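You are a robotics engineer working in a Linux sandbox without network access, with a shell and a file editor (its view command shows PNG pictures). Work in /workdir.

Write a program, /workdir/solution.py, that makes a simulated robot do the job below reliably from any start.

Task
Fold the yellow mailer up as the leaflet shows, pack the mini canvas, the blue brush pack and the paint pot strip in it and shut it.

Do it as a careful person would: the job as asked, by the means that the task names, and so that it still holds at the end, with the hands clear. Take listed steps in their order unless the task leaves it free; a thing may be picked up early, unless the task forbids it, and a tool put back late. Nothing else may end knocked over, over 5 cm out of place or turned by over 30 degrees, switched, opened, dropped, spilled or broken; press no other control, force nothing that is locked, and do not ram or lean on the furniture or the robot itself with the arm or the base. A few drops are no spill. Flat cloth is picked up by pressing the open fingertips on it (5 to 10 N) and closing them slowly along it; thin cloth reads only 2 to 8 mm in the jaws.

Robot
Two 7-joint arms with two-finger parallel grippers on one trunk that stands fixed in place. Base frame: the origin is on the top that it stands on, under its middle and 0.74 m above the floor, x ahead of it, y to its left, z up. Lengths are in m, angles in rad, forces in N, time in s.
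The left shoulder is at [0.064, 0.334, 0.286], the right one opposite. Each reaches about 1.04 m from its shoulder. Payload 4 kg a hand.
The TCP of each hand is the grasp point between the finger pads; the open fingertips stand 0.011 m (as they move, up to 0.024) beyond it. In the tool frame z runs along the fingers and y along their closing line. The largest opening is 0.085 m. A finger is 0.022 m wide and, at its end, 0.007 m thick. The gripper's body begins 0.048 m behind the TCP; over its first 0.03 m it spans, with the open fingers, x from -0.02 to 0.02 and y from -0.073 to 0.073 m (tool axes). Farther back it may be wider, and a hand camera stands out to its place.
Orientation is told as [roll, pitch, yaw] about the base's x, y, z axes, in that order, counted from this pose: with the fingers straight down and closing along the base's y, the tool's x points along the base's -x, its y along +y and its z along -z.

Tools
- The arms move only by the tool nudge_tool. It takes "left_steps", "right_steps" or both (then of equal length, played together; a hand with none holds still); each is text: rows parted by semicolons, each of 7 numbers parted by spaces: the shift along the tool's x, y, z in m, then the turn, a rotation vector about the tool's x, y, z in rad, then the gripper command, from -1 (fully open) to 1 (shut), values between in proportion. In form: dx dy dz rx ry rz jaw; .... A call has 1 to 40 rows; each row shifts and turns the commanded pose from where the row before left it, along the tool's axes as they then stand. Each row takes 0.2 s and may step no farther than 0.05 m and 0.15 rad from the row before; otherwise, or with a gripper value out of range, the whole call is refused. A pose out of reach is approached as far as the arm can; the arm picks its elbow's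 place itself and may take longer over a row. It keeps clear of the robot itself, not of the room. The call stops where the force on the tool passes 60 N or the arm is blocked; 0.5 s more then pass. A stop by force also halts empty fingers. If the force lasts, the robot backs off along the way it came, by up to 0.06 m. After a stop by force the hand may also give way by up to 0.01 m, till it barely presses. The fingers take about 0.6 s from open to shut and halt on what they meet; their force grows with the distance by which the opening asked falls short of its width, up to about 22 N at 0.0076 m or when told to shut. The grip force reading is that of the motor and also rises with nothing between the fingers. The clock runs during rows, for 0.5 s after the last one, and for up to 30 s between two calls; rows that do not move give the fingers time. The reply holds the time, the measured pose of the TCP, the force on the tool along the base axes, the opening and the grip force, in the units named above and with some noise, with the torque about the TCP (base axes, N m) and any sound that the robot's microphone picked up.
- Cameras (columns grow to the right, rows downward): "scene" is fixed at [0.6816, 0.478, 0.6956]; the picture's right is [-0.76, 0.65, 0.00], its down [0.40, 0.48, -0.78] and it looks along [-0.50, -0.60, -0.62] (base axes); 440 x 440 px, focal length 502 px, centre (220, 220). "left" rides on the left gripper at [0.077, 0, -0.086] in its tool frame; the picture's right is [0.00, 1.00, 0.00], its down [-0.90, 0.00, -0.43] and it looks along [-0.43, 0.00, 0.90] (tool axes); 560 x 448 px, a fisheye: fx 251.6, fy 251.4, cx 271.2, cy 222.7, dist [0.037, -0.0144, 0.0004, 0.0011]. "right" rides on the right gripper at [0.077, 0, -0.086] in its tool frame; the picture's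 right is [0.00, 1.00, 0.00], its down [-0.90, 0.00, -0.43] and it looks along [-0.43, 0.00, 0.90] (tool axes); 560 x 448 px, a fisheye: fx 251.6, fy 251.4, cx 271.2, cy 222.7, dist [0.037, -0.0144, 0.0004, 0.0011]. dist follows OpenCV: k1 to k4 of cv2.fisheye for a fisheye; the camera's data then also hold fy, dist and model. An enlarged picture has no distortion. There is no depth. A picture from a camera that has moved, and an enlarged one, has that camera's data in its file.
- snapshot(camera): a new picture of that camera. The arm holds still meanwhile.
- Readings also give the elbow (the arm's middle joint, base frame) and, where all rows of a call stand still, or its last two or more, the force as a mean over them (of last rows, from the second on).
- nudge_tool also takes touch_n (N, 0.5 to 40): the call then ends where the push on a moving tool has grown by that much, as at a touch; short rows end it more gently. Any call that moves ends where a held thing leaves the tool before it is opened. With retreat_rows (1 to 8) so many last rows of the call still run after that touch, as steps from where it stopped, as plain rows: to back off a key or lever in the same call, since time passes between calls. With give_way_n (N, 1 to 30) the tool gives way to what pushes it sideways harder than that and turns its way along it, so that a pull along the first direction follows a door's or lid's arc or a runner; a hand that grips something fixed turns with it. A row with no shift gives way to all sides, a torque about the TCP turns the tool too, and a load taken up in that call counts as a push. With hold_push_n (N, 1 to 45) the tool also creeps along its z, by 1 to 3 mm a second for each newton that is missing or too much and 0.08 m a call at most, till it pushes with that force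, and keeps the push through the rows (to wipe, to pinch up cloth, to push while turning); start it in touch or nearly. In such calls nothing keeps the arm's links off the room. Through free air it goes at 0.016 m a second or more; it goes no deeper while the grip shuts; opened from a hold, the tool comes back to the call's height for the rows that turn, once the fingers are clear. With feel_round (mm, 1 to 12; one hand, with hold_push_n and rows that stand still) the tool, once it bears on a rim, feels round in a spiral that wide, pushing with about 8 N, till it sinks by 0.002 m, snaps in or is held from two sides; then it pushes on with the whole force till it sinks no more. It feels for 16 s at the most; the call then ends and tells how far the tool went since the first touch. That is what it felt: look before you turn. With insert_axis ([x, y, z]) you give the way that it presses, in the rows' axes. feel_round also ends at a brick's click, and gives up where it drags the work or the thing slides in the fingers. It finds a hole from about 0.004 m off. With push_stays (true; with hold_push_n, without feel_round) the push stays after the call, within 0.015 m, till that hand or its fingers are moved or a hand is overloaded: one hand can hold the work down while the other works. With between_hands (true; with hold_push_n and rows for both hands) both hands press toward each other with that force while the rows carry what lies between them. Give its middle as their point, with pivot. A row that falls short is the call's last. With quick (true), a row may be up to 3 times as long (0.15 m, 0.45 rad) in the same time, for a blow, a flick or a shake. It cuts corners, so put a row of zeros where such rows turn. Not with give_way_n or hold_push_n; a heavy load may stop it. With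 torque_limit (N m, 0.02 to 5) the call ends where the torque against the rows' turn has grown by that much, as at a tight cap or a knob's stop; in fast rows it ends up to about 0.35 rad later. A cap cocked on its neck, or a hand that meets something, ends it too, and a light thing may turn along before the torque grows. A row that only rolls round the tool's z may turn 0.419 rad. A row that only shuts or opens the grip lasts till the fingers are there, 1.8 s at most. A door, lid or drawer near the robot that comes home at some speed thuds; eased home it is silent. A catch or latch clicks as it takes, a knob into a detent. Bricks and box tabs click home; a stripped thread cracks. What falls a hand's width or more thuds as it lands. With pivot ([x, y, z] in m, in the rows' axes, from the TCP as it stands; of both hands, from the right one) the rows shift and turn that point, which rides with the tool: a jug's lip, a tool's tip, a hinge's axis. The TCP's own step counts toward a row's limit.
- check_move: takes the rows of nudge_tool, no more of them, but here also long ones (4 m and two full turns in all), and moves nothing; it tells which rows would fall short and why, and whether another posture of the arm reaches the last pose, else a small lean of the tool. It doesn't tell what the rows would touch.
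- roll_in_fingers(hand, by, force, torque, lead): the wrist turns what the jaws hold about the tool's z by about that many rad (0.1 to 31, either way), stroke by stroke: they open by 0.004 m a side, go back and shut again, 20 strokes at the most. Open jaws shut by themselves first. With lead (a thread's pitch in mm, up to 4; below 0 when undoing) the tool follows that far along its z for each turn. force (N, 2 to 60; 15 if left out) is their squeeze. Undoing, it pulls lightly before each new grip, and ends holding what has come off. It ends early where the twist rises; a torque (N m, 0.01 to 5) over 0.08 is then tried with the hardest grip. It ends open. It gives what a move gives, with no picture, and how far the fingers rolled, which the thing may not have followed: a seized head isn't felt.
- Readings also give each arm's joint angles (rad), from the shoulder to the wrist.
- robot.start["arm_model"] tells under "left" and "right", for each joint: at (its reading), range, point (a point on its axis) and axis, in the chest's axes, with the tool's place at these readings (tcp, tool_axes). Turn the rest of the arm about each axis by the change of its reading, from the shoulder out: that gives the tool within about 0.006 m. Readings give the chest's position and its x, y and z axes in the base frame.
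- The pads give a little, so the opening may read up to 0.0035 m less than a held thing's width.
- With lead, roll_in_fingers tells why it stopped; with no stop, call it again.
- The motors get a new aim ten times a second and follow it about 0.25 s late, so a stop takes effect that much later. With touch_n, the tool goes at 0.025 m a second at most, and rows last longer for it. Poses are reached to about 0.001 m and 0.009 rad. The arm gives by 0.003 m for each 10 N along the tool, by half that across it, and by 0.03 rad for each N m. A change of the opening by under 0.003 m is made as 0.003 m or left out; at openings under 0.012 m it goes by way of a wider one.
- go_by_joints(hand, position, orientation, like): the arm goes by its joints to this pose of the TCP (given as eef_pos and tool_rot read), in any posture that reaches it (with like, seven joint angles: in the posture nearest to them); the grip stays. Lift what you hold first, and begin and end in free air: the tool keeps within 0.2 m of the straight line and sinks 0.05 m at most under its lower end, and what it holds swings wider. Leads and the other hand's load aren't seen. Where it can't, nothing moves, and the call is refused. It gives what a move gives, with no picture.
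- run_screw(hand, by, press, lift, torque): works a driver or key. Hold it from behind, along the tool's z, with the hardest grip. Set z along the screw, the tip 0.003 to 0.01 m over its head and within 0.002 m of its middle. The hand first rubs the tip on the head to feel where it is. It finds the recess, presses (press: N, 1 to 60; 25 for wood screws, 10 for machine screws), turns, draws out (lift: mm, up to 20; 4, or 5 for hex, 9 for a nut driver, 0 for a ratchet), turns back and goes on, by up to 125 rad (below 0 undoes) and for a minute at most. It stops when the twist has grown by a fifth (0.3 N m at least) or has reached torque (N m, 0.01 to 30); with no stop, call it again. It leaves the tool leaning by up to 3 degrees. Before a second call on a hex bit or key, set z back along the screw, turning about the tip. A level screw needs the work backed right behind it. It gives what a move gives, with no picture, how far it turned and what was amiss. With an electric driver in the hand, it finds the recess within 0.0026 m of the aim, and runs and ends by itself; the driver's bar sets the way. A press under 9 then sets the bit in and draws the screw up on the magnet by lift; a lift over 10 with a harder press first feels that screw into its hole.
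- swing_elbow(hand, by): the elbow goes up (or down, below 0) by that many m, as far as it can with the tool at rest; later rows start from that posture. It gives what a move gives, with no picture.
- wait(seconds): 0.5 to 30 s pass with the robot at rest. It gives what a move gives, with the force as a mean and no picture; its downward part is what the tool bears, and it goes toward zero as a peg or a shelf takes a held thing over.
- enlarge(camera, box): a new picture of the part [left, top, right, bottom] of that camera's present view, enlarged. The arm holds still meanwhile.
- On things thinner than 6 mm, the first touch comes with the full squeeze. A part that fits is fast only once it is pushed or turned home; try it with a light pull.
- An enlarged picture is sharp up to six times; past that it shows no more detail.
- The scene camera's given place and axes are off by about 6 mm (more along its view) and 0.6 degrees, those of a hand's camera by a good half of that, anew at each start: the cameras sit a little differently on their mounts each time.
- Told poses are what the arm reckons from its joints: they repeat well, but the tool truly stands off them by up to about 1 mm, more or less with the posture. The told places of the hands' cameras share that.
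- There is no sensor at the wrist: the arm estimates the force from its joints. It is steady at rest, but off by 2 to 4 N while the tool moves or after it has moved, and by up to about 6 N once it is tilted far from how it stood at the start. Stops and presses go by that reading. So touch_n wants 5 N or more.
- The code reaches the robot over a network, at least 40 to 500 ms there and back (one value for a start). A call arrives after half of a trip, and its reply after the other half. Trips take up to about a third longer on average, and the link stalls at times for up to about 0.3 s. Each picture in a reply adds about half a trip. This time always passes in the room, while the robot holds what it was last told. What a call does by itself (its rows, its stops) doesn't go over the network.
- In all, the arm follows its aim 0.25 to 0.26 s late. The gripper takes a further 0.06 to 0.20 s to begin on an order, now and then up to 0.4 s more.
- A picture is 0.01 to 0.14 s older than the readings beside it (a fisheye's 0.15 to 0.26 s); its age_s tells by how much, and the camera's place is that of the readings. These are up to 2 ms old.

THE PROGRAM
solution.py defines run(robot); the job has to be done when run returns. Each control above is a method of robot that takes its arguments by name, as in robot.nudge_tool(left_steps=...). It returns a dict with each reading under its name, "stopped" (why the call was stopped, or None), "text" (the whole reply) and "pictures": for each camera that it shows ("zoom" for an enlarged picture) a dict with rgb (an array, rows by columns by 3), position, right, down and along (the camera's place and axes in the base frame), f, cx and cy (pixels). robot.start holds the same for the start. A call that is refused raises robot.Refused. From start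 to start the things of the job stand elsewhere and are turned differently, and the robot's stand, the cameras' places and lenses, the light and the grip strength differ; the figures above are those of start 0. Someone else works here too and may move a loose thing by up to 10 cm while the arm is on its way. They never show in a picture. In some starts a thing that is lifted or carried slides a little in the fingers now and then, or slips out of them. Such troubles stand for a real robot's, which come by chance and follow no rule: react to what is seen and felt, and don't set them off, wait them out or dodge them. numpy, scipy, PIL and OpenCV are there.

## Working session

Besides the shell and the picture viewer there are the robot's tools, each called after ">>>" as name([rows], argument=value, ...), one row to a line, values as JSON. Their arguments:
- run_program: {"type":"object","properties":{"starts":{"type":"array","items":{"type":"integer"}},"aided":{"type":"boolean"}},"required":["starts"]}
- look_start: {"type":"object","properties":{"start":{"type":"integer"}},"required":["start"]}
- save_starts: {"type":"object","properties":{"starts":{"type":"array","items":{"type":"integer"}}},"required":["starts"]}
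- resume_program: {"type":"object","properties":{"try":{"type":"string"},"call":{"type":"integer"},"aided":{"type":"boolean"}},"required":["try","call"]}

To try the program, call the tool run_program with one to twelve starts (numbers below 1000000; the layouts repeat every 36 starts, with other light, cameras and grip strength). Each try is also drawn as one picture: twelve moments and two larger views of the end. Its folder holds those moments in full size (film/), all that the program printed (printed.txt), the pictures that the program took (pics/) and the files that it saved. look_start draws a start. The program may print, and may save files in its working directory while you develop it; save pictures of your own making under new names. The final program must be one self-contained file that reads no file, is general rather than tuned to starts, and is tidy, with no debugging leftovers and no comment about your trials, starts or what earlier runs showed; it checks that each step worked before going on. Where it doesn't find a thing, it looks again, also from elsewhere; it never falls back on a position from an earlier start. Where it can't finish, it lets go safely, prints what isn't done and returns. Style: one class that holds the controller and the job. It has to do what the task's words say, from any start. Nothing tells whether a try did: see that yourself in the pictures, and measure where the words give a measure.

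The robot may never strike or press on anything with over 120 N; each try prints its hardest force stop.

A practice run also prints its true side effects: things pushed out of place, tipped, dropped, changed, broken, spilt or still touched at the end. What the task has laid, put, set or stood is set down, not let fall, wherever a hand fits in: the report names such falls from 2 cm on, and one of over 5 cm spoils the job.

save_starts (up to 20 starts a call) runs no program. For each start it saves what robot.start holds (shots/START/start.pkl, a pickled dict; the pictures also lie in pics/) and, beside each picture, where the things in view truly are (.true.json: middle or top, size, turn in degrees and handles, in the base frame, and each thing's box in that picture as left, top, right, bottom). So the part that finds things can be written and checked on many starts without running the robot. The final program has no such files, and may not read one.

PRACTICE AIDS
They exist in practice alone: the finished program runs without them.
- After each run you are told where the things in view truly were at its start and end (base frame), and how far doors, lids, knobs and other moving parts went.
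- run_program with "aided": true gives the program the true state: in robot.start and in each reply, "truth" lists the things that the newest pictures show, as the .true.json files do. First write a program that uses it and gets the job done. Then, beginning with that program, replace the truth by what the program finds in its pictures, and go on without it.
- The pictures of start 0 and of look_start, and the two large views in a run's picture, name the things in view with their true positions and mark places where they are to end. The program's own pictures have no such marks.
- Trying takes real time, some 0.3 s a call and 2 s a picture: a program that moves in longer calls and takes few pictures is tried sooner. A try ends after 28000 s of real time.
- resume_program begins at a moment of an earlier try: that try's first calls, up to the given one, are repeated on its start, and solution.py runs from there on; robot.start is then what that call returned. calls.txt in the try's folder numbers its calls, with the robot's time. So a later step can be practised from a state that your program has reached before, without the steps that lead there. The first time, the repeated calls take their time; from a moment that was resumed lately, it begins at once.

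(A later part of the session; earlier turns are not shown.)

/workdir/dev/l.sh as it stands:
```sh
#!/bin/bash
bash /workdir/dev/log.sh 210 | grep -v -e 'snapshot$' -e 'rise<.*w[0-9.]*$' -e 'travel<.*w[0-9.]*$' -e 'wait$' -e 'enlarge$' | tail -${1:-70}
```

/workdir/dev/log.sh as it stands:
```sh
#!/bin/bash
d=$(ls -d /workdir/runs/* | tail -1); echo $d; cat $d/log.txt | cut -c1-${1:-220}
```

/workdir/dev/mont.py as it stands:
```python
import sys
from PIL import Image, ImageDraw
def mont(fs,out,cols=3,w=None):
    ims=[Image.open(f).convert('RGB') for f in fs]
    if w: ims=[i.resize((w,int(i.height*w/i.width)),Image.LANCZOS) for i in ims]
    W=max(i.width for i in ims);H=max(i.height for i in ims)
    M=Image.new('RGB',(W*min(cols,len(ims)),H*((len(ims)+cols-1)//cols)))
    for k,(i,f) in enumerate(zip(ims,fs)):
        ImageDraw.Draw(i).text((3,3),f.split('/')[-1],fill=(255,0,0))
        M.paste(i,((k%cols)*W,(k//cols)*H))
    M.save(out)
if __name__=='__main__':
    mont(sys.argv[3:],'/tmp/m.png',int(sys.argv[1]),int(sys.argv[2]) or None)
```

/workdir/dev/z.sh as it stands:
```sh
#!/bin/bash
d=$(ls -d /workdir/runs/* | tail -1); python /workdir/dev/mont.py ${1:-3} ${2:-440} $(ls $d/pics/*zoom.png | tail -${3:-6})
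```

>>> resume_program(try="030_start19", call=200, aided=true)

```text
start 19: the program ran to its end; ended at 569 s after 46 calls; force stops 0; side effects: none; picture: runs/031_start19/film.png
truly, at the start (base frame, m): yellow mailer middle [0.353, -0.167, 0.002], turned 97.0 degrees; mini canvas middle [0.088, 0.072, 0.008], turned -94.0 degrees; yellow mailer inside top [0.349, -0.168, 0.003], turned 97.0 degrees; blue brush pack middle [0.246, -0.636, 0.008], turned -137.0 degrees; paint pot strip middle [0.355, 0.215, 0.009], turned 149.0 degrees; yellow mailer right outer wall middle [0.336, -0.027, 0.002], turned to -0.0 degrees (shut 90.0, open 0.0); yellow mailer right front ear middle [0.437, -0.027, 0.002], turned to -0.0 degrees (shut 90.0, open 0.0); yellow mailer right wall top middle [0.331, 0.013, 0.002], turned to 0.0 degrees (shut 90.0, open 0.0); yellow mailer right inner wall middle [0.327, 0.053, 0.002], turned to 0.0 degrees (shut 90.0, open 0.0); yellow mailer front wall middle [0.454, -0.155, 0.002], turned to 0.0 degrees (shut 90.0, open 0.0); yellow mailer right back ear middle [0.238, -0.051, 0.002], turned to 0.0 degrees (shut 90.0, open 0.0); yellow mailer back wall middle [0.252, -0.179, 0.002], turned to -0.0 degrees (shut 90.0, open 0.0); yellow mailer right lid wing middle [0.138, -0.072, 0.002], turned to 0.0 degrees (shut 90.0, open 0.0); yellow mailer left front ear middle [0.468, -0.283, 0.002], turned to -0.0 degrees (shut 90.0, open 0.0); yellow mailer left outer wall middle [0.37, -0.307, 0.002], turned to -0.0 degrees (shut 90.0, open 0.0); yellow mailer lid middle [0.153, -0.191, 0.002], turned to -0.0 degrees (shut 90.0, open 0.0)
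truly, at the end (base frame, m): yellow mailer middle [0.294, -0.219, 0.002], turned 85.0 degrees; mini canvas middle [0.3, -0.21, 0.011], turned -2.0 degrees; yellow mailer inside top [0.29, -0.219, 0.003], turned 85.0 degrees; blue brush pack middle [0.301, -0.209, 0.027], turned 86.0 degrees; paint pot strip middle [0.311, -0.218, 0.044], turned 119.0 degrees; yellow mailer right lid wing middle [0.26, -0.128, 0.142], turned to 99.4 degrees (shut 90.0, open 0.0); yellow mailer right wall top middle [0.303, -0.119, 0.076], turned to 91.1 degrees (shut 90.0, open 0.0); yellow mailer tuck flap middle [0.246, -0.215, 0.22], turned to 61.6 degrees (shut 90.0, open 0.0); yellow mailer lid middle [0.224, -0.213, 0.139], turned to -6.7 degrees (shut 90.0, open 0.0); yellow mailer right outer wall middle [0.303, -0.116, 0.039], turned to 89.6 degrees (shut 90.0, open 0.0); yellow mailer right inner wall middle [0.302, -0.123, 0.039], turned to 88.4 degrees (shut 90.0, open 0.0); yellow mailer front wall middle [0.358, -0.225, 0.039], turned to 89.4 degrees (shut 90.0, open 0.0); yellow mailer left wall top middle [0.285, -0.319, 0.077], turned to 90.6 degrees (shut 90.0, open 0.0); yellow mailer left lid wing middle [0.214, -0.333, 0.139], turned to -0.6 degrees (shut 90.0, open 0.0); yellow mailer left front ear middle [0.321, -0.322, 0.038], turned to 89.6 degrees (shut 90.0, open 0.0); yellow mailer left inner wall middle [0.286, -0.315, 0.039], turned to 88.9 degrees (shut 90.0, open 0.0)
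truly, parts that move: yellow mailer right outer wall turns from 90 (shut) to 0 (open) degrees: -0 at the start, -0 to 90.4 on the way, 89.6 at the end; yellow mailer right front ear turns from 90 (shut) to 0 (open) degrees: -0 at the start, -0 to -0 on the way, -0 at the end; yellow mailer right wall top turns from 90 (shut) to 0 (open) degrees: 0 at the start, 0 to 91.9 on the way, 91.1 at the end; yellow mailer right inner wall turns from 90 (shut) to 0 (open) degrees: 0 at the start, 0 to 88.4 on the way, 88.4 at the end; yellow mailer front wall turns from 90 (shut) to 0 (open) degrees: 0 at the start, 0 to 89.6 on the way, 89.4 at the end; yellow mailer right back ear turns from 90 (shut) to 0 (open) degrees: 0 at the start, 0 to 90.9 on the way, 89.6 at the end; yellow mailer back wall turns from 90 (shut) to 0 (open) degrees: -0 at the start, -0 to 91 on the way, 90.7 at the end; yellow mailer right lid wing turns from 90 (shut) to 0 (open) degrees: 0 at the start, -1.5 to 168.7 on the way, 99.4 at the end
```

```bash
cd /workdir; bash /workdir/dev/l.sh 100;  bash /workdir/dev/z.sh 3 440
```

```text
/workdir/runs/031_start19
1 444 locate<resume snapshot l=-2 lwt=91 rwt=91 bw=90 lbe=90 liw=88 row=90 low=90 box(299, -214, 90, 0)
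2 446 rise<travel L tip[152 -76 281] e[1 0 0] F[1 1 1] w60.5 lfe=90 box(299, -215, 90, 0)
3 456 travel<fold_wing L tip[134 137 145] e[-1 0 0] F[2 1 0] w85.0 rbe=90 riw=88 box(298, -215, 90, 0)
4 460 fold_wing L tip[63 70 145] e[-1 -1 0] F[5 1 0] w85.0 rlw=133 tf=2 fw=90 box(305, -217, 89, 1)
5 462 fold_wing L tip[54 62 145] e[-1 -1 0] F[2 1 -1] w11.2 rlw=168 box(300, -215, 90, 0)
7 470 fold_wing L tip[134 49 145] e[0 0 0] F[2 1 0] w84.9 rlw=99
11 478 press<hold_rim L tip[98 9 78] e[-6 -1 -8] F[10 1 13] w0.0 rlw=105 tf=0 box(299, -216, 89, 0)
14 481 crease_tuck R tip[-29 147 166] e[-4 3 3] F[-11 6 11] w4.3 tf=111 l=-56 rlw=99 box(296, -216, 85, 1)
16 486 crease_tuck R tip[-28 113 217] e[-3 1 1] F[-6 1 4] w4.7 tf=54 l=-28 box(295, -216, 85, 1)
17 488 grip<crease_tuck R tip[-29 113 218] e[-3 2 1] F[1 -2 1] w40.0 box(294, -218, 85, 0)
18 489 crease_tuck R tip[-26 84 271] e[-1 0 0] F[2 -1 0] w40.0
23 500 tuck_in R tip[-24 37 222] e[1 0 1] F[1 1 1] w0.0 tf=74 rlw=105 l=-5
24 504 tuck_in R tip[-24 -45 177] e[1 0 0] F[1 1 1] w0.0 tf=62
25 506 tuck_in R tip[-24 -58 140] e[1 0 0] F[1 -1 0] w0.0 box(294, -219, 85, 0)
26 508 tuck_in R tip[-25 -56 121] e[0 1 0] F[1 -1 0] w0.0
27 509 tuck_in R tip[-24 -62 101] e[1 0 0] F[2 -1 0] w0.0
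28 511 tuck_in R tip[-25 -67 78] e[0 0 -1] F[1 -2 0] w0.0
29 512 tuck_in R tip[-25 -87 81] e[0 0 0] F[1 0 1] w0.0
32 514 press_lid R tip[-24 -87 152] e[1 0 1] F[1 -1 0] w0.0
33 516 press_lid R tip[-18 -31 140] e[2 0 1] F[1 -1 1] w0.0
34 520 press_lid R tip[-19 -50 78] e[1 1 0] F[1 -1 0] w0.0
35 522 press<press_lid R tip[-20 -50 76] e[1 0 -2] F[0 1 8] w0.0
39 535 rise R tip[-19 -50 171] e[1 1 -5] F[1 -1 0] w0.0
40 536 rise L tip[96 10 162] e[-8 0 -16] F[4 2 -1] w0.0 rlw=99 l=-7
```

View /tmp/m.png

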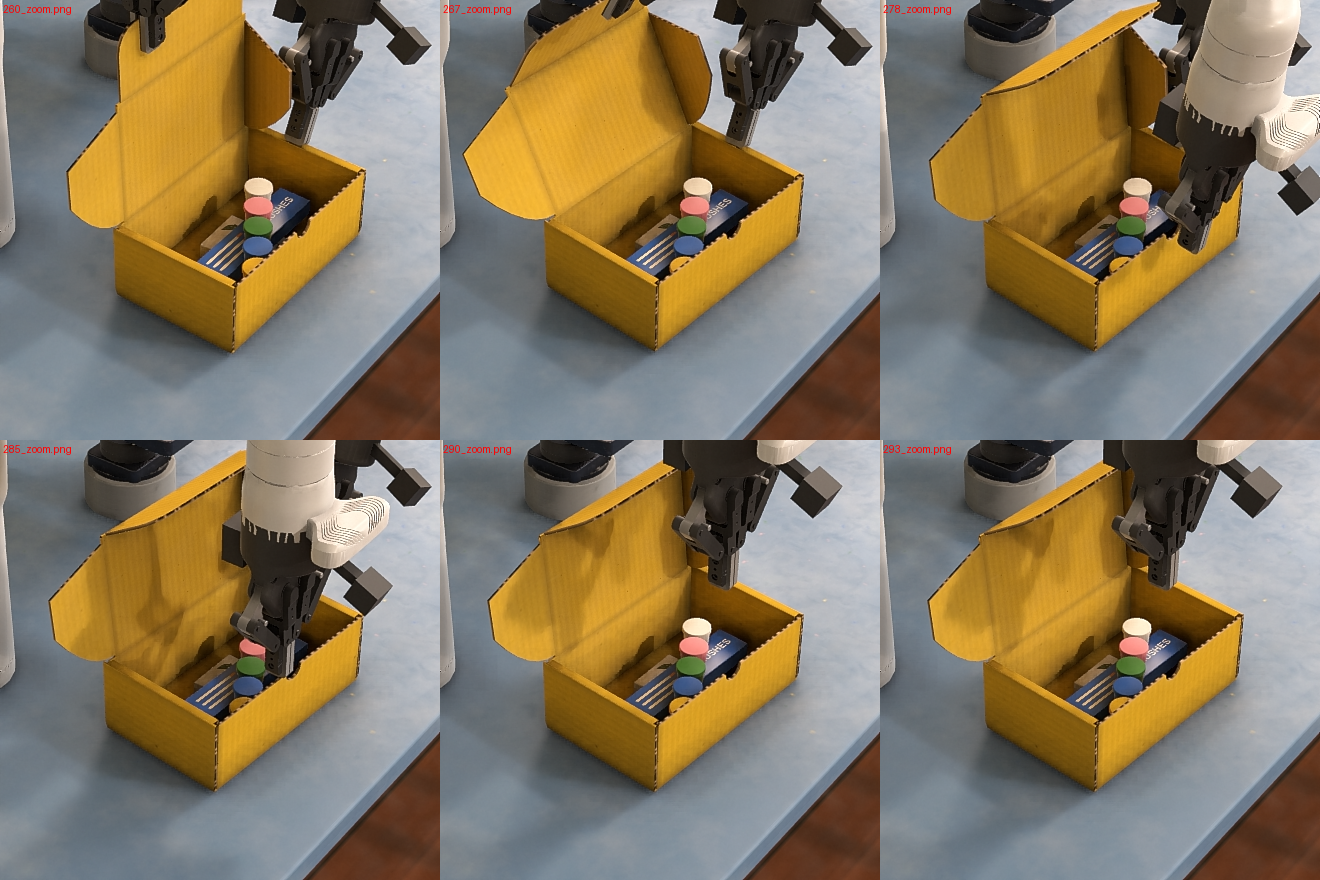

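```bash
cd /workdir; ls; ls dev; wc -l dev/*.py; cat dev/job.py
```

```text
dev
pics
runs
shots
solution.py
start0
__pycache__
harness.py
job.py
kin.py
l.sh
layouts.py
lib0.py
lib1.py
log.sh
mont.py
pre.py
vis.py
z.sh
   75 dev/harness.py
  374 dev/job.py
   35 dev/kin.py
   22 dev/layouts.py
   60 dev/lib0.py
   55 dev/lib1.py
   13 dev/mont.py
    3 dev/pre.py
   22 dev/vis.py
  659 total
import re

import numpy as np
from scipy.spatial.transform import Rotation

DEG = np.pi / 180
EX, EY, EZ = np.eye(3)
OPEN = 0.085
WRIST = 0.31
FINGER = 0.011
SHOULDER = {'left': np.array([0.064, 0.334, 0.286]), 'right': np.array([0.064, -0.334, 0.286])}
HAND = {1: 'left', -1: 'right'}
HALF = 0.0015


def turn(vector):
    return Rotation.from_rotvec(vector).as_matrix()


def wrap(angle):
    return (angle + np.pi) % (2 * np.pi) - np.pi


def unit(vector):
    return np.asarray(vector, float) / np.linalg.norm(vector)


def tilted(a, b, degrees):
    """The direction a, swung by so many degrees toward b."""
    return np.asarray(a) * np.cos(degrees * DEG) + np.asarray(b) * np.sin(degrees * DEG)


def tool_axes(along, camera):
    z = unit(along)
    x = unit(camera - z * (z @ camera))
    return np.column_stack([x, np.cross(z, x), z])


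def tip_reach(width):
    """How far the fingertips stand beyond the TCP at this opening."""
    return np.sqrt(0.0575 ** 2 - (width / 2 - 0.0057) ** 2) - 0.033


class Failed(Exception):
    pass


class Packer:
    def __init__(self, robot):
        self.robot = robot
        self.state = robot.start
        self.aim = {hand: self.pose(hand) for hand in SHOULDER}
        self.centre = np.zeros(3)
        self.axes = np.eye(3)

    # ---- arms ----

    def call(self, name, **arguments):
        reply = getattr(self.robot, name)(**arguments)
        if 'left_eef_pos' in reply:
            self.state = reply
        return reply

    def pose(self, hand):
        axes = Rotation.from_euler('xyz', self.state[hand + '_tool_rot']).as_matrix() @ np.diag([-1., 1, -1])
        return np.array(self.state[hand + '_eef_pos']), axes, min(self.state[hand + '_gripper_width'], OPEN)

    def resync(self, hand):
        self.aim[hand] = self.pose(hand)[:2] + self.aim[hand][2:]

    @staticmethod
    def divide(start, way, step):
        """The way in pieces that are short enough for one row each."""
        poses = [start]
        for q, to, width in way:
            p, axes, _ = poses[-1]
            spin = Rotation.from_matrix(axes.T @ to).as_rotvec()
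            n = max(1, int(np.ceil(max(np.linalg.norm(q - p) / step, np.linalg.norm(spin) / 0.14))))
            poses += [(p + (q - p) * k / n, axes @ turn(spin * k / n), width) for k in range(1, n + 1)]
        return poses[1:]

    @staticmethod
    def rows(poses):
        return ';'.join('%.6f %.6f %.6f %.6f %.6f %.6f %.3f' % (
            *(axes.T @ (q - p)), *Rotation.from_matrix(axes.T @ to).as_rotvec(), 1 - 2 * width / OPEN)
            for (p, axes, _), (q, to, width) in zip(poses, poses[1:]))

    def move(self, hand, way, step=0.045, loaded=False, **options):
        """Takes the hand through these poses; tells whether it got through."""
        way = self.divide(self.aim[hand], way, step)
        while way:
            part, way = way[:40], way[40:]
            reply = self.call('nudge_tool', **{hand + '_steps': self.rows([self.aim[hand]] + part)}, **options)
            self.aim[hand] = part[-1]
            if reply['stopped'] or 'out of reach' in reply['text']:
                self.resync(hand)
                let_go = re.search(r'row (\d+).*left the tool', reply['stopped'] or '')
                if loaded or not let_go:
                    return False
                way = self.divide(self.aim[hand], part[int(let_go.group(1)) - 1:] + way, 0.045)
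        return True

    def shift(self, hand, by, width=None, **options):
        p, axes, opening = self.aim[hand]
        return self.move(hand, [(p + by, axes, opening if width is None else width)], **options)

    def grip(self, hand, width):
        self.shift(hand, np.zeros(3), width)

    def polar(self, hand, pose):
        p, axes, _ = pose
        wrist = p - WRIST * axes[:, 2] - SHOULDER[hand]
        bearing = np.arctan2(wrist[1], wrist[0])
        lean = np.cross(-EZ, axes[:, 2])
        lean *= np.arccos(np.clip(-axes[2, 2], -1, 1)) / (np.linalg.norm(lean) + 1e-12)
        x = turn(-lean) @ axes[:, 0]
        return np.array([np.hypot(*wrist[:2]), bearing, p[2], wrap(np.arctan2(x[1], x[0]) - bearing), *lean[:2]])

    def swing(self, hand, start, end):
        """A way that takes the wrist round its shoulder and never turns it through its stop."""
        a, b = self.polar(hand, start), self.polar(hand, end)
        n = int(np.max(np.abs(b - a) / [0.04, 0.08, 0.04, 0.12, 0.12, 0.12])) + 1
        way = []
        for radius, bearing, height, yaw, *lean in np.linspace(a, b, n + 1)[1:]:
            axes = turn([*lean, 0]) @ tool_axes(-EZ, tilted(EX, EY, (yaw + bearing) / DEG))
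            p = SHOULDER[hand] + radius * tilted(EX, EY, bearing / DEG) + WRIST * axes[:, 2]
            way.append((np.array([p[0], p[1], height]), axes, end[2]))
        return way

    def rise(self, hand, height):
        if self.aim[hand][0][2] < height - 0.002:
            self.shift(hand, EZ * (height - self.aim[hand][0][2]))
        self.resync(hand)

    def travel(self, hand, pose, over):
        """Up to the height `over`, across and down to the pose."""
        self.rise(hand, over)
        above = (np.array([*pose[0][:2], max(over, pose[0][2])]),) + pose[1:]
        if not self.move(hand, self.swing(hand, self.aim[hand], above) + [pose]):
            raise Failed('the %s hand could not get to its place' % hand)

    def press(self, hand, force):
        row = '0 0 0 0 0 0 %.3f' % (1 - 2 * self.aim[hand][2] / OPEN)
        self.call('nudge_tool', **{hand + '_steps': ';'.join([row] * 8)}, hold_push_n=force, push_stays=True)

    def at(self, tips, along, camera, width=0.0):
        """The pose with the middle of the fingertips at this point; all in the mailer's frame."""
        axes = self.axes @ tool_axes(along, np.asarray(camera, float))
        return self.centre + self.axes @ tips - tip_reach(width) * axes[:, 2], axes, width

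    # ---- folding ----

    def hold_floor(self, hand, x, y, camera, width=OPEN, force=20):
        self.travel(hand, self.at([x, y, 0.008], -EZ, camera, width), 0.20)
        self.press(hand, force)

    def flap_pose(self, hinge, out, length, angle, lean, sway=0, overlap=None, preload=None):
        """The shut fingers against a flap that has risen by this angle from the table."""
        if overlap is None:
            overlap = np.interp(angle, [25, 70], [0.003, 0.012])
        if preload is None:
            preload = np.interp(angle, [20, 60], [0.003, 0])
        flap, along, face = tilted(out, EZ, angle), tilted(-EZ, -out, lean), tilted(-out, EZ, lean)
        edge = hinge + flap * length + HALF * tilted(-EZ, out, angle)
        tips = edge + overlap * (along if angle + lean < 90 else -flap) + (preload - FINGER) * face
        along = tilted(along, EY, sway)
        return self.at(tips + EZ * 0.007 * np.sin(sway * DEG), along, -face)

    def lift_edge(self, hand, hinge, out, length, sway=0):
        """Sets a fingertip against the edge of a flat flap and raises it by friction."""
        self.travel(hand, self.flap_pose(hinge, out, length, 0, 0, sway, -0.008, -0.008), 0.20)
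        self.move(hand, [self.flap_pose(hinge, out, length, 0, 0, sway, preload=-0.008),
                         self.flap_pose(hinge, out, length, 0, 0, sway)], step=0.004)
        self.move(hand, [self.flap_pose(hinge, out, length, a, 0, sway) for a in (10, 20, 30, 40)], step=0.007)

    def fold_front_wall(self):
        self.hold_floor('left', 0.0, 0.042, EY)
        self.locate()
        hinge, length = np.array([-0.022, -0.064, HALF]), 0.0745
        self.lift_edge('right', hinge, -EY, length)
        arc = [self.flap_pose(hinge, -EY, length, a, np.interp(a, [50, 90, 140], [0, 12, 35]))
               for a in (*range(50, 141, 10), 153)]
        self.move('right', arc)
        self.call('wait', seconds=8)
        self.move('right', arc[-2:1:-1])

    def fold_front_ear(self, side):
        """Takes the ear between the jaws from above and turns it about its crease."""
        hand, up, inward = HAND[side], tilted(EZ, -EY, 4), tilted(EY, EZ, 4)

        def on_ear(angle, width):
            ear = tilted(side * EX, inward, angle)
            return self.at([side * 0.0998, -0.064, HALF] + 0.046 * up + 0.044 * ear, -up, -ear, width)

        self.travel(hand, on_ear(0, 0.03), 0.20)
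        self.move(hand, [on_ear(0, 0.0045)] * 3)
        self.move(hand, [on_ear(a, 0.0045) for a in (*range(10, 151, 10), 158)])
        self.call('wait', seconds=5)
        self.move(hand, [on_ear(a, 0.0045) for a in range(150, 89, -10)])
        self.move(hand, [on_ear(90, 0.025)] * 2)

    def fold_back_ear(self, side):
        hand, out, sway = HAND[side], side * EX, 18
        hinge, length = np.array([side * 0.0998, 0.095, HALF]), 0.0591
        self.lift_edge(hand, hinge, out, length, sway)
        arc = [self.flap_pose(hinge, out, length, a, np.interp(a, [50, 110], [0, 30]), sway) for a in (*range(50, 151, 10), 160)]
        self.move(hand, arc)
        self.call('wait', seconds=1)
        self.move(hand, arc[-2:1:-1])

    def bend_side(self, side):
        hand, out = HAND[side], side * EX
        self.lift_edge(hand, np.array([side * 0.182, 0, HALF]), out, 0.076)
        base = np.array([side * 0.1034, 0, HALF])
        arc = [self.flap_pose(base, out, 0.072, a, 45, overlap=0.012, preload=0) for a in (45, 55, 65, 75, 85, 91)]
        self.move(hand, [self.at([side * 0.228, 0, 0.045], tilted(-EZ, -out, 25), out),
                         self.at([side * 0.20, 0, 0.042], tilted(-EZ, -out, 40), out)] + arc, step=0.02)
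        self.call('wait', seconds=2)
        self.move(hand, arc[-2::-1] + [self.at([side * 0.22, 0, 0.06], tilted(-EZ, -out, 30), out)])

    def raise_back_wall(self):
        """Pulls the wall up by the corner of its ear, which turns in the pinch, and keeps hold of it."""
        def on_ear(angle, width=0.0):
            along = tilted(-EZ, EY, angle / 6)
            corner = [0.0998, 0.064, HALF] + turn(EX * angle * DEG) @ [0, 0.052, 0.052]
            return self.at(corner + 0.006 * along, along, -EY, width)

        self.travel('left', on_ear(0, 0.04), 0.20)
        self.move('left', [on_ear(0)] * 4)
        self.move('left', [on_ear(a) for a in (*range(4, 97, 4), 97)])

    def roll_side(self, side):
        """One finger raises the outer wall, the other rolls the inner wall over the ears and down."""
        hand, out = HAND[side], side * EX

        def jaws(x, z, lean, width):
            return self.at(x * out + z * EZ + width / 2 * tilted(-out, EZ, lean), tilted(-EZ, -out, lean), -EY, width)

        self.travel(hand, jaws(0.275, 0.062, 45, 0.055), 0.24)
        self.move(hand, [jaws(0.15, 0.058, 45, 0.055), jaws(0.108, 0.056, 45, 0.055), jaws(0.108, 0.052, 30, 0.055),
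                         jaws(0.107, 0.046, 15, 0.05), jaws(0.106, 0.036, 0, 0.045), jaws(0.106, 0.022, 0, 0.045)], step=0.008)
        self.move(hand, [jaws(0.105, z, 0, w) for z, w in zip(np.linspace(0.022, 0.027, 6), (0.038, 0.031, 0.024, 0.017, 0.01, 0))])
        self.grip(hand, 0)
        self.grip(hand, 0.014)
        self.grip(hand, 0.03)

    def press_tabs(self, side):
        hand = HAND[side]
        self.shift(hand, EZ * 0.075)
        self.grip(hand, 0)
        self.move(hand, [self.at([side * 0.099, 0, z], -EZ, -EY) for z in (0.092, 0.082)])
        self.press(hand, 28)

    def withdraw(self, hand, over=0.20):
        """Takes the hand up and away to its own side."""
        self.rise(hand, over)
        side = 1 if hand == 'left' else -1
        _, axes, width = self.aim[hand]
        x = axes[:, 0] * [1, 1, 0]
        self.travel(hand, (np.array([0.38, self.centre[1] + side * 0.3, over]), tool_axes(-EZ, x), width), over)

    def carry(self, x, y, yaw):
        """Slides the mailer to this place by its raised front wall."""
        self.travel('right', self.at([0, -0.065, 0.035], -EZ, -EX, 0.04), 0.20)
        self.move('right', [self.at([0, -0.064, 0.035], -EZ, -EX)] * 4)
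        start, angle = self.centre, np.arctan2(self.axes[1, 0], self.axes[0, 0])
        way = []
        for share in np.linspace(0, 1, 6)[1:]:
            self.centre = start + share * (np.array([x, y, 0]) - start)
            self.axes = turn(EZ * (angle + share * wrap(yaw - angle)))
            way.append(self.at([0, -0.064, 0.035], -EZ, -EX))
        self.move('right', way, step=0.02)
        self.move('right', [self.at([0, -0.064, 0.035], -EZ, -EX, 0.04)] * 2)

    def fold_tray(self):
        self.fold_front_wall()
        self.withdraw('right')
        self.withdraw('left')

    def fold_flaps(self):
        self.locate()
        self.carry(0.345, -0.145, np.pi / 2)
        for side in (-1, 1):
            self.withdraw(HAND[side])
            self.hold_floor(HAND[-side], -side * 0.035, 0.038, -EY)
            for fold in (self.fold_front_ear, self.fold_back_ear, self.bend_side):
                self.locate()
                fold(side)
            self.withdraw(HAND[side])
        self.hold_floor('right', -0.025, -0.008, -EY, 0.055, 28)
        self.locate()

    def slide(self, hand, grasp, x, y, yaw):
        """Slides the mailer to this place by a pinch on one of its walls."""
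        self.travel(hand, self.at(*grasp, 0.04), 0.20)
        self.move(hand, [self.at(*grasp)] * 4)
        start, angle = self.centre, np.arctan2(self.axes[1, 0], self.axes[0, 0])
        way = []
        for share in np.linspace(0, 1, 6)[1:]:
            self.centre = start + share * (np.array([x, y, 0]) - start)
            self.axes = turn(EZ * (angle + share * wrap(yaw - angle)))
            way.append(self.at(*grasp))
        self.move(hand, way, step=0.02)
        self.move(hand, [self.at(*grasp, 0.04)] * 2)

    # ---- lid ----

    def on_tuck(self, lid, tuck, x, depth):
        """A point of the tuck flap and the flap's direction, at these angles of the two creases."""
        flap = tilted(EZ, -EY, lid + tuck)
        return np.array([x, 0.0653, 0.0764]) + 0.1247 * tilted(EZ, -EY, lid) + depth * flap, flap

    def tuck_pinch(self, side, lid, tuck, width=0.0):
        tips, flap = self.on_tuck(lid, tuck, side * 0.025, 0.035)
        return self.at(tips, -flap, side * EX, width)

    def hold_tuck(self, side):
        self.travel(HAND[side], self.tuck_pinch(side, -1, 0, 0.06), 0.32)
        self.move(HAND[side], [self.tuck_pinch(side, -1, 0)] * 4)

    def fold_wing(self, side):
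        """One finger sweeps the wing round, then the jaws squeeze it against the lid."""
        hand, out = HAND[side], side * EX

        def jaws(x, y, width=OPEN):
            along = tilted(-out, -EZ, np.interp(x, [0.055, 0.095, 0.135], [25, 35, 50]))
            return self.at(x * out + (0.0665 + y + width / 2) * EY + 0.145 * EZ, along, EZ, width)

        self.travel(hand, jaws(0.135, 0.028), 0.30)
        angles = np.arange(0, 136, 15)
        behind = np.interp(angles, [0, 90, 135], [0.008, 0.003, -0.008]) - 0.043 * np.sin(angles * DEG)
        self.move(hand, [jaws(0.094 + 0.043 * np.cos(a * DEG), y) for a, y in zip(angles, behind)], step=0.012)
        self.move(hand, [jaws(0.055, 0.0015 - w + gap, w) for w, gap in ((0.065, 0.028), (0.045, 0.014), (0.028, 0.005), (0.018, 0), (0.011, 0))])
        self.call('wait', seconds=5)
        self.move(hand, [jaws(0.055, -0.025, 0.04), jaws(0.06, -0.06), jaws(0.095, -0.06), jaws(0.135, -0.06)], step=0.02)

    def hold_rim(self, side):
        along = tilted(-EZ, -side * EX, 25)
        self.travel(HAND[side], self.at([side * 0.104, 0.01, 0.086], along, -EY), 0.16)
        self.press(HAND[side], 18)

    def crease_tuck(self):
        path = [(-1 - 57 * k / 10, 112 * k / 10) for k in range(11)]
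        self.move('right', [self.tuck_pinch(-1, *angles) for angles in path[1:]])
        self.call('wait', seconds=2)
        self.move('right', [self.tuck_pinch(-1, *angles) for angles in path[9:4:-1]])
        self.grip('right', 0.04)
        self.shift('right', -0.06 * self.aim['right'][1][:, 2])

    def tuck_push(self, lid, tuck, depth=0.045, gap=0.0):
        point, flap = self.on_tuck(lid, tuck, -0.025, depth)
        outer = np.cross(flap, EX)
        lean = np.interp(lid + tuck, [90, 160], [0, 10])
        ahead = tilted(-EY, -EZ, lean)
        rise = outer @ ahead
        tips = point + (HALF + gap) * outer + FINGER * (ahead * np.clip(3 * rise, -1, 1) + outer * (abs(rise) - rise * np.clip(3 * rise, -1, 1)))
        return self.at(tips, tilted(-EZ, EY, lean), -EY)

    def tuck_in(self):
        self.travel('right', self.tuck_push(-29, 57, gap=0.02), 0.30)
        knots = np.array([(-29, 57), (0, 65), (28, 76), (40, 95), (46, 108), (56, 109), (67, 106)])
        for a, b in zip(knots, knots[1:]):
            self.move('right', [self.tuck_push(*angles) for angles in np.linspace(a, b, 6)[1:]], step=0.008)
        self.move('right', [self.tuck_push(67, 106, gap=0.02)])

    def lid_push(self, lid, gap=0.0):
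        return self.at(np.array([-0.02, 0.0653, 0.0764]) + 0.105 * tilted(EZ, -EY, lid) + (HALF + gap) * tilted(EY, EZ, lid) - FINGER * EY, -EZ, -EY)

    def press_lid(self):
        self.shift('right', EZ * 0.07)
        self.move('right', [self.lid_push(60, 0.01)])
        self.move('right', [self.lid_push(a) for a in range(65, 91, 5)], step=0.008)
        self.press('right', 8)
        self.call('wait', seconds=10)
```

```bash
cd /workdir; cat dev/harness.py; cat solution.py; cat dev/l.sh dev/z.sh; cat dev/vis.py
```

```text
import sys, pickle, os, re
sys.path.insert(0,'/workdir/dev')
import numpy as np
from job import *
import job
np.set_printoptions(precision=4,suppress=True,linewidth=200)
class Dev(Packer):
    def __init__(s,robot):
        s.T={}; s.seen={}; s.f=open('log.txt','w'); s.n=0; s.hist=[]
        super().__init__(robot); s.take(robot.start)
    def log(s,*a): print(*a,file=s.f,flush=True)
    def take(s,r):
        if 'truth' in r:
            s.seen={t['name'].replace('yellow mailer ',''):t for t in r['truth']}; s.T.update(s.seen)
    def call(s,name,**k):
        r=super().call(name,**k); s.take(r); s.n+=1
        fr=sys._getframe(1); names=[]
        while fr and len(names)<6:
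            if fr.f_code.co_name not in ('move','shift','call','run','<module>'): names.append(fr.f_code.co_name)
            if fr.f_code.co_name=='run': break
            fr=fr.f_back
        o='%d %.0f %s'%(s.n,s.state['t'],'<'.join(names[:2]))
        for h in ('left','right'):
            if h+'_steps' in k and name=='nudge_tool':
                p,R,w=s.pose(h); a=sys._getframe(1).f_locals.get('part',[s.aim[h]])[-1]
                tip=s.axes.T@(p+R[:,2]*tip_reach(w)-s.centre)
                o+=' %s tip%s e%s F%s w%.1f'%(h[0].upper(),np.round(tip*1000).astype(int),np.round(s.axes.T@(p-a[0])*1000).astype(int),np.round(s.axes.T@r[h+'_contact_force']).astype(int),w*1000)
        if name!='nudge_tool': o+=' '+name
        if r.get('stopped'): o+=' STOP '+r['stopped'][:90]
        ex=[l[:140] for l in r['text'].split('\n') if not l.startswith(('t:','left_','right_','left joints','right joints','chest','stop')) and l.strip()]
        if ex and name not in('snapshot','enlarge'): o+=' '+str(ex)
        A={''.join(w[0] for w in n.split()):round(t['now']) for n,t in s.seen.items() if 'now' in t}
        old=getattr(s,'A',{}); ch={n:v for n,v in A.items() if abs(v-old.get(n,0))>=2}; s.A={**old,**ch}
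        m=s.seen.get('yellow mailer'); mm=m and (round(m['centre'][0]*1000),round(m['centre'][1]*1000),round(m['yaw']),m['tilt'])
        if ch: o+=' '+' '.join('%s=%d'%kv for kv in ch.items())
        if mm and mm!=getattr(s,'mm',None): o+=' box%s'%(mm,); s.mm=mm
        s.log(re.sub(' +',' ',o).replace('[ ','['))
        return r
    def locate(s):
        s.call('snapshot',camera='scene')
        m=s.T['yellow mailer']; s.centre=np.array(m['centre'][:2]+[0.]); s.axes=turn(EZ*m['yaw']*DEG)
    def drag0(s,x,y,yaw):
        for k in range(4):
            s.locate(); d=np.array([x,y,0])-s.centre; a=wrap(yaw*DEG-np.arctan2(s.axes[1,0],s.axes[0,0]))
            if np.linalg.norm(d)<0.004 and abs(a)<1.5*DEG: break
            s.travel('left',s.at([0,0,0.008],-EZ,EY,OPEN),0.2 if k==0 else 0.04); s.press('left',10)
            p,R,w=s.aim['left']; s.move('left',[(p+d,turn(EZ*a)@R,w)],step=0.01); s.rise('left',0.04)
    def resume(s,widths={}):
        for h,w in widths.items(): s.aim[h]=s.aim[h][:2]+(w,)
        s.locate()
    def zoom(s,cam='scene',pt=None,half=0.2):
        from vis import project
        pic=s.call('snapshot',camera=cam)['pictures'][cam]
        pt=s.centre+[0,0,0.06] if pt is None else pt
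        u,v=project(pic,pt); r=pic['f']*half/np.linalg.norm(pt-pic['position'])
        H,W=pic['rgb'].shape[:2]
        s.call('enlarge',camera=cam,box=[int(max(u-r,0)),int(max(v-r,0)),int(min(u+r,W)),int(min(v+r,H))])
    def pack0(s,name,hand,z,camera):
        s.call('snapshot',camera='scene'); t=s.T[name]
        c=np.array(t['centre'][:2]+[0.003]); u=tilted(EX,EY,t['yaw']); w=t['size'][1]
        b=c-SHOULDER[hand]
        if u@b<0: u=-u
        R=tool_axes(-EZ,u)
        pose=(c+EZ*tip_reach(w),R,min(w+0.03,OPEN))
        #r=s.robot.check_move(**{hand+'_steps':s.rows([s.aim[hand],(pose[0]+EZ*0.2,R,OPEN),pose])}); s.log(r['text'][:300], list(r.keys()))
        s.travel(hand,pose,0.2)
        s.grip(hand,0); s.rise(hand,0.05)
        p,R,_=s.at([0,-0.002,z+0.003],-EZ,camera,w)
        side=np.sign(s.axes[:,0]@(c-s.centre))
        via=s.centre+s.axes@[side*0.27,-0.01,0.06]
        s.travel(hand,(via,R,0),0.06)
        s.move(hand,[(via+EZ*0.06,R,0),(np.array([*p[:2],0.12]),R,0),(p+EZ*0.012,R,0)])
        s.shift(hand,-EZ*0.02,touch_n=6,step=0.004)
        s.grip(hand,w+0.008); s.rise(hand,0.15); s.call('snapshot',camera=hand)
        s.log(s.T[name]); s.move(hand,[(via+EZ*0.1,R,OPEN)])
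import sys; sys.path.insert(0,'/workdir/dev')
from harness import *
def run(robot):
    s=Dev(robot)
    s.resume({'right':0.0,'left':0.06})
    try:
        s.fold_wing(1); s.locate()
        s.hold_rim(1); s.zoom()
        s.crease_tuck(); s.zoom()
        s.tuck_in(); s.zoom()
        s.press_lid(); s.zoom()
        s.rise('right',0.2); s.rise('left',0.2); s.call('wait',seconds=5); s.zoom()
        s.call('wait',seconds=25); s.zoom()
    except Failed as e: s.log(e)
#!/bin/bash
bash /workdir/dev/log.sh 210 | grep -v -e 'snapshot$' -e 'rise<.*w[0-9.]*$' -e 'travel<.*w[0-9.]*$' -e 'wait$' -e 'enlarge$' | tail -${1:-70}
#!/bin/bash
d=$(ls -d /workdir/runs/* | tail -1); python /workdir/dev/mont.py ${1:-3} ${2:-440} $(ls $d/pics/*zoom.png | tail -${3:-6})
import numpy as np, cv2, json
from PIL import Image
def load(f):
    d=json.load(open(f[:-4]+'.json')); d={k:(np.array(v) if isinstance(v,list) else v) for k,v in d.items()}
    d['rgb']=np.array(Image.open(f).convert('RGB')); return d
def project(pic,P):
    d=np.asarray(P,float)-pic['position']
    x,y,z=d@pic['right'],d@pic['down'],d@pic['along']
    if pic.get('model')=='fisheye':
        r=np.hypot(x,y)+1e-12; th=np.arctan2(r,z); k=pic['dist']; t2=th*th
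        s=th*(1+t2*(k[0]+t2*(k[1]+t2*(k[2]+t2*k[3]))))/r
        u,v=pic['cx']+pic['f']*s*x,pic['cy']+pic['fy']*s*y
        bad=th>1.15
    else:
        u,v=pic['cx']+pic['f']*x/np.maximum(z,1e-6),pic['cy']+pic['f']*y/np.maximum(z,1e-6); bad=z<=0.001
    return np.stack([np.where(bad,-1e4,u),np.where(bad,-1e4,v)],-1)
def ortho(pic,c,yaw,xr,yr,res,z=0.003):
    xs=np.arange(xr[0],xr[1],res); ys=np.arange(yr[1],yr[0],-res)
    X,Y=np.meshgrid(xs,ys); cs,sn=np.cos(yaw),np.sin(yaw)
    P=np.stack([c[0]+cs*X-sn*Y,c[1]+sn*X+cs*Y,np.full_like(X,z)],-1)
    uv=project(pic,P).astype(np.float32)
    return cv2.remap(pic['rgb'],uv[...,0]-0.5,uv[...,1]-0.5,cv2.INTER_CUBIC)
```

```bash
cd /workdir; ls runs | tail -5; ls runs/031* runs/031*/pics; ls pics | head -20; cat shots/19/pics/*scene.true.json | head -c 6000
```

```text
027_start19
028_start19
029_start19
030_start19
031_start19
runs/031_start19:
calls.txt
film
film.png
log.txt
pics
printed.txt
solution.py

runs/031_start19/pics:
247_scene.json
247_scene.png
255_scene.json
255_scene.png
259_scene.json
259_scene.png
260_zoom.json
260_zoom.png
266_scene.json
266_scene.png
267_zoom.json
267_zoom.png
277_scene.json
277_scene.png
278_zoom.json
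278_zoom.png
284_scene.json
284_scene.png
285_zoom.json
285_zoom.png
289_scene.json
289_scene.png
290_zoom.json
290_zoom.png
292_scene.json
292_scene.png
293_zoom.json
293_zoom.png
{"time_s": 0.0, "things": [{"name": "yellow mailer", "centre": [0.353, -0.167, 0.002], "size": [0.206, 0.128, 0.003], "yaw": 97.0, "tilt": 0, "foot_top_z": [0.0, 0.003], "box": [230, 213, 294, 263]}, {"name": "mini canvas", "centre": [0.088, 0.072, 0.008], "size": [0.08, 0.054, 0.016], "yaw": -94.0, "tilt": 0, "foot_top_z": [0.0, 0.016], "box": [226, 167, 251, 184]}, {"name": "yellow mailer inside", "top": [0.349, -0.168, 0.003], "size": [0.162, 0.101], "yaw": 97.0}, {"name": "blue brush pack", "centre": [0.246, -0.636, 0.008], "size": [0.14, 0.034, 0.016], "yaw": -137.0, "tilt": 0, "foot_top_z": [0.0, 0.016], "box": [106, 302, 161, 319]}, {"name": "paint pot strip", "centre": [0.355, 0.215, 0.009], "size": [0.143, 0.027, 0.018], "yaw": 149.0, "tilt": 0, "foot_top_z": [0.0, 0.018], "box": [308, 170, 333, 193]}, {"name": "yellow mailer right outer wall", "centre": [0.336, -0.027, 0.002], "moves": "turns", "axis": [0.99, 0.12, 0.0], "pivot": [0.341, -0.065, 0.002], "now": -0.0, "shut_open": [90.0, 0.0], "box": [260, 202, 304, 225]}, {"name": "yellow mailer right front ear", "centre": [0.437, -0.027, 0.002], "handles": [[0.431, -0.005, 0.002]], "moves": "turns", "axis": [0.99, 0.12, 0.0], "pivot": [0.443, -0.056, 0.002], "now": -0.0, "shut_open": [90.0, 0.0], "box": [295, 216, 318, 232]}, {"name": "yellow mailer right wall top", "centre": [0.331, 0.013, 0.002], "moves": "turns", "axis": [0.99, 0.12, 0.0], "pivot": [0.332, 0.01, 0.002], "now": 0.0, "shut_open": [90.0, 0.0], "box": [270, 201, 303, 212]}, {"name": "yellow mailer right inner wall", "centre": [0.327, 0.053, 0.002], "handles": [[0.323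, 0.082, 0.002]], "moves": "turns", "axis": [0.99, 0.12, 0.0], "pivot": [0.331, 0.016, 0.002], "now": 0.0, "shut_open": [90.0, 0.0], "box": [271, 191, 310, 212]}, {"name": "yellow mailer front wall", "centre": [0.454, -0.155, 0.002], "moves": "turns", "axis": [0.12, -0.99, 0.0], "pivot": [0.417, -0.16, 0.002], "now": 0.0, "shut_open": [90.0, 0.0], "box": [268, 225, 316, 271]}, {"name": "yellow mailer right back ear", "centre": [0.238, -0.051, 0.002], "handles": [[0.239, -0.028, 0.002]], "moves": "turns", "axis": [0.99, 0.12, 0.0], "pivot": [0.24, -0.08, 0.002], "now": 0.0, "shut_open": [90.0, 0.0], "box": [241, 200, 265, 213]}, {"name": "yellow mailer back wall", "centre": [0.252, -0.179, 0.002], "moves": "turns", "axis": [-0.12, 0.99, 0.0], "pivot": [0.29, -0.175, 0.002], "now": -0.0, "shut_open": [90.0, 0.0], "box": [220, 207, 259, 248]}, {"name": "yellow mailer right lid wing", "centre": [0.138, -0.072, 0.002], "handles": [[0.123, -0.044, 0.002]], "moves": "turns", "axis": [0.99, 0.12, 0.0], "pivot": [0.144, -0.1, 0.002], "now": 0.0, "shut_open": [90.0, 0.0], "box": [216, 191, 239, 208]}, {"name": "yellow mailer left front ear", "centre": [0.468, -0.283, 0.002], "handles": [[0.467, -0.307, 0.002]], "moves": "turns", "axis": [-0.99, -0.12, 0.0], "pivot": [0.466, -0.254, 0.002], "now": -0.0, "shut_open": [90.0, 0.0], "box": [261, 263, 290, 282]}, {"name": "yellow mailer left outer wall", "centre": [0.37, -0.307, 0.002], "moves": "turns", "axis": [-0.99, -0.12, 0.0], "pivot": [0.365, -0.27, 0.002], "now": -0.0, "shut_open": [90.0, 0.0], "box": [217, 249, 267, 279]}, {"name": "yellow mailer lid", "centre": [0.153, -0.191, 0.002], "moves": "turns", "axis": [-0.12, 0.99, 0.0], "pivot": [0.215, -0.184, 0.002], "now": -0.0, "shut_open": [90.0, 0.0], "box": [178, 201, 238, 227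]}]}
```

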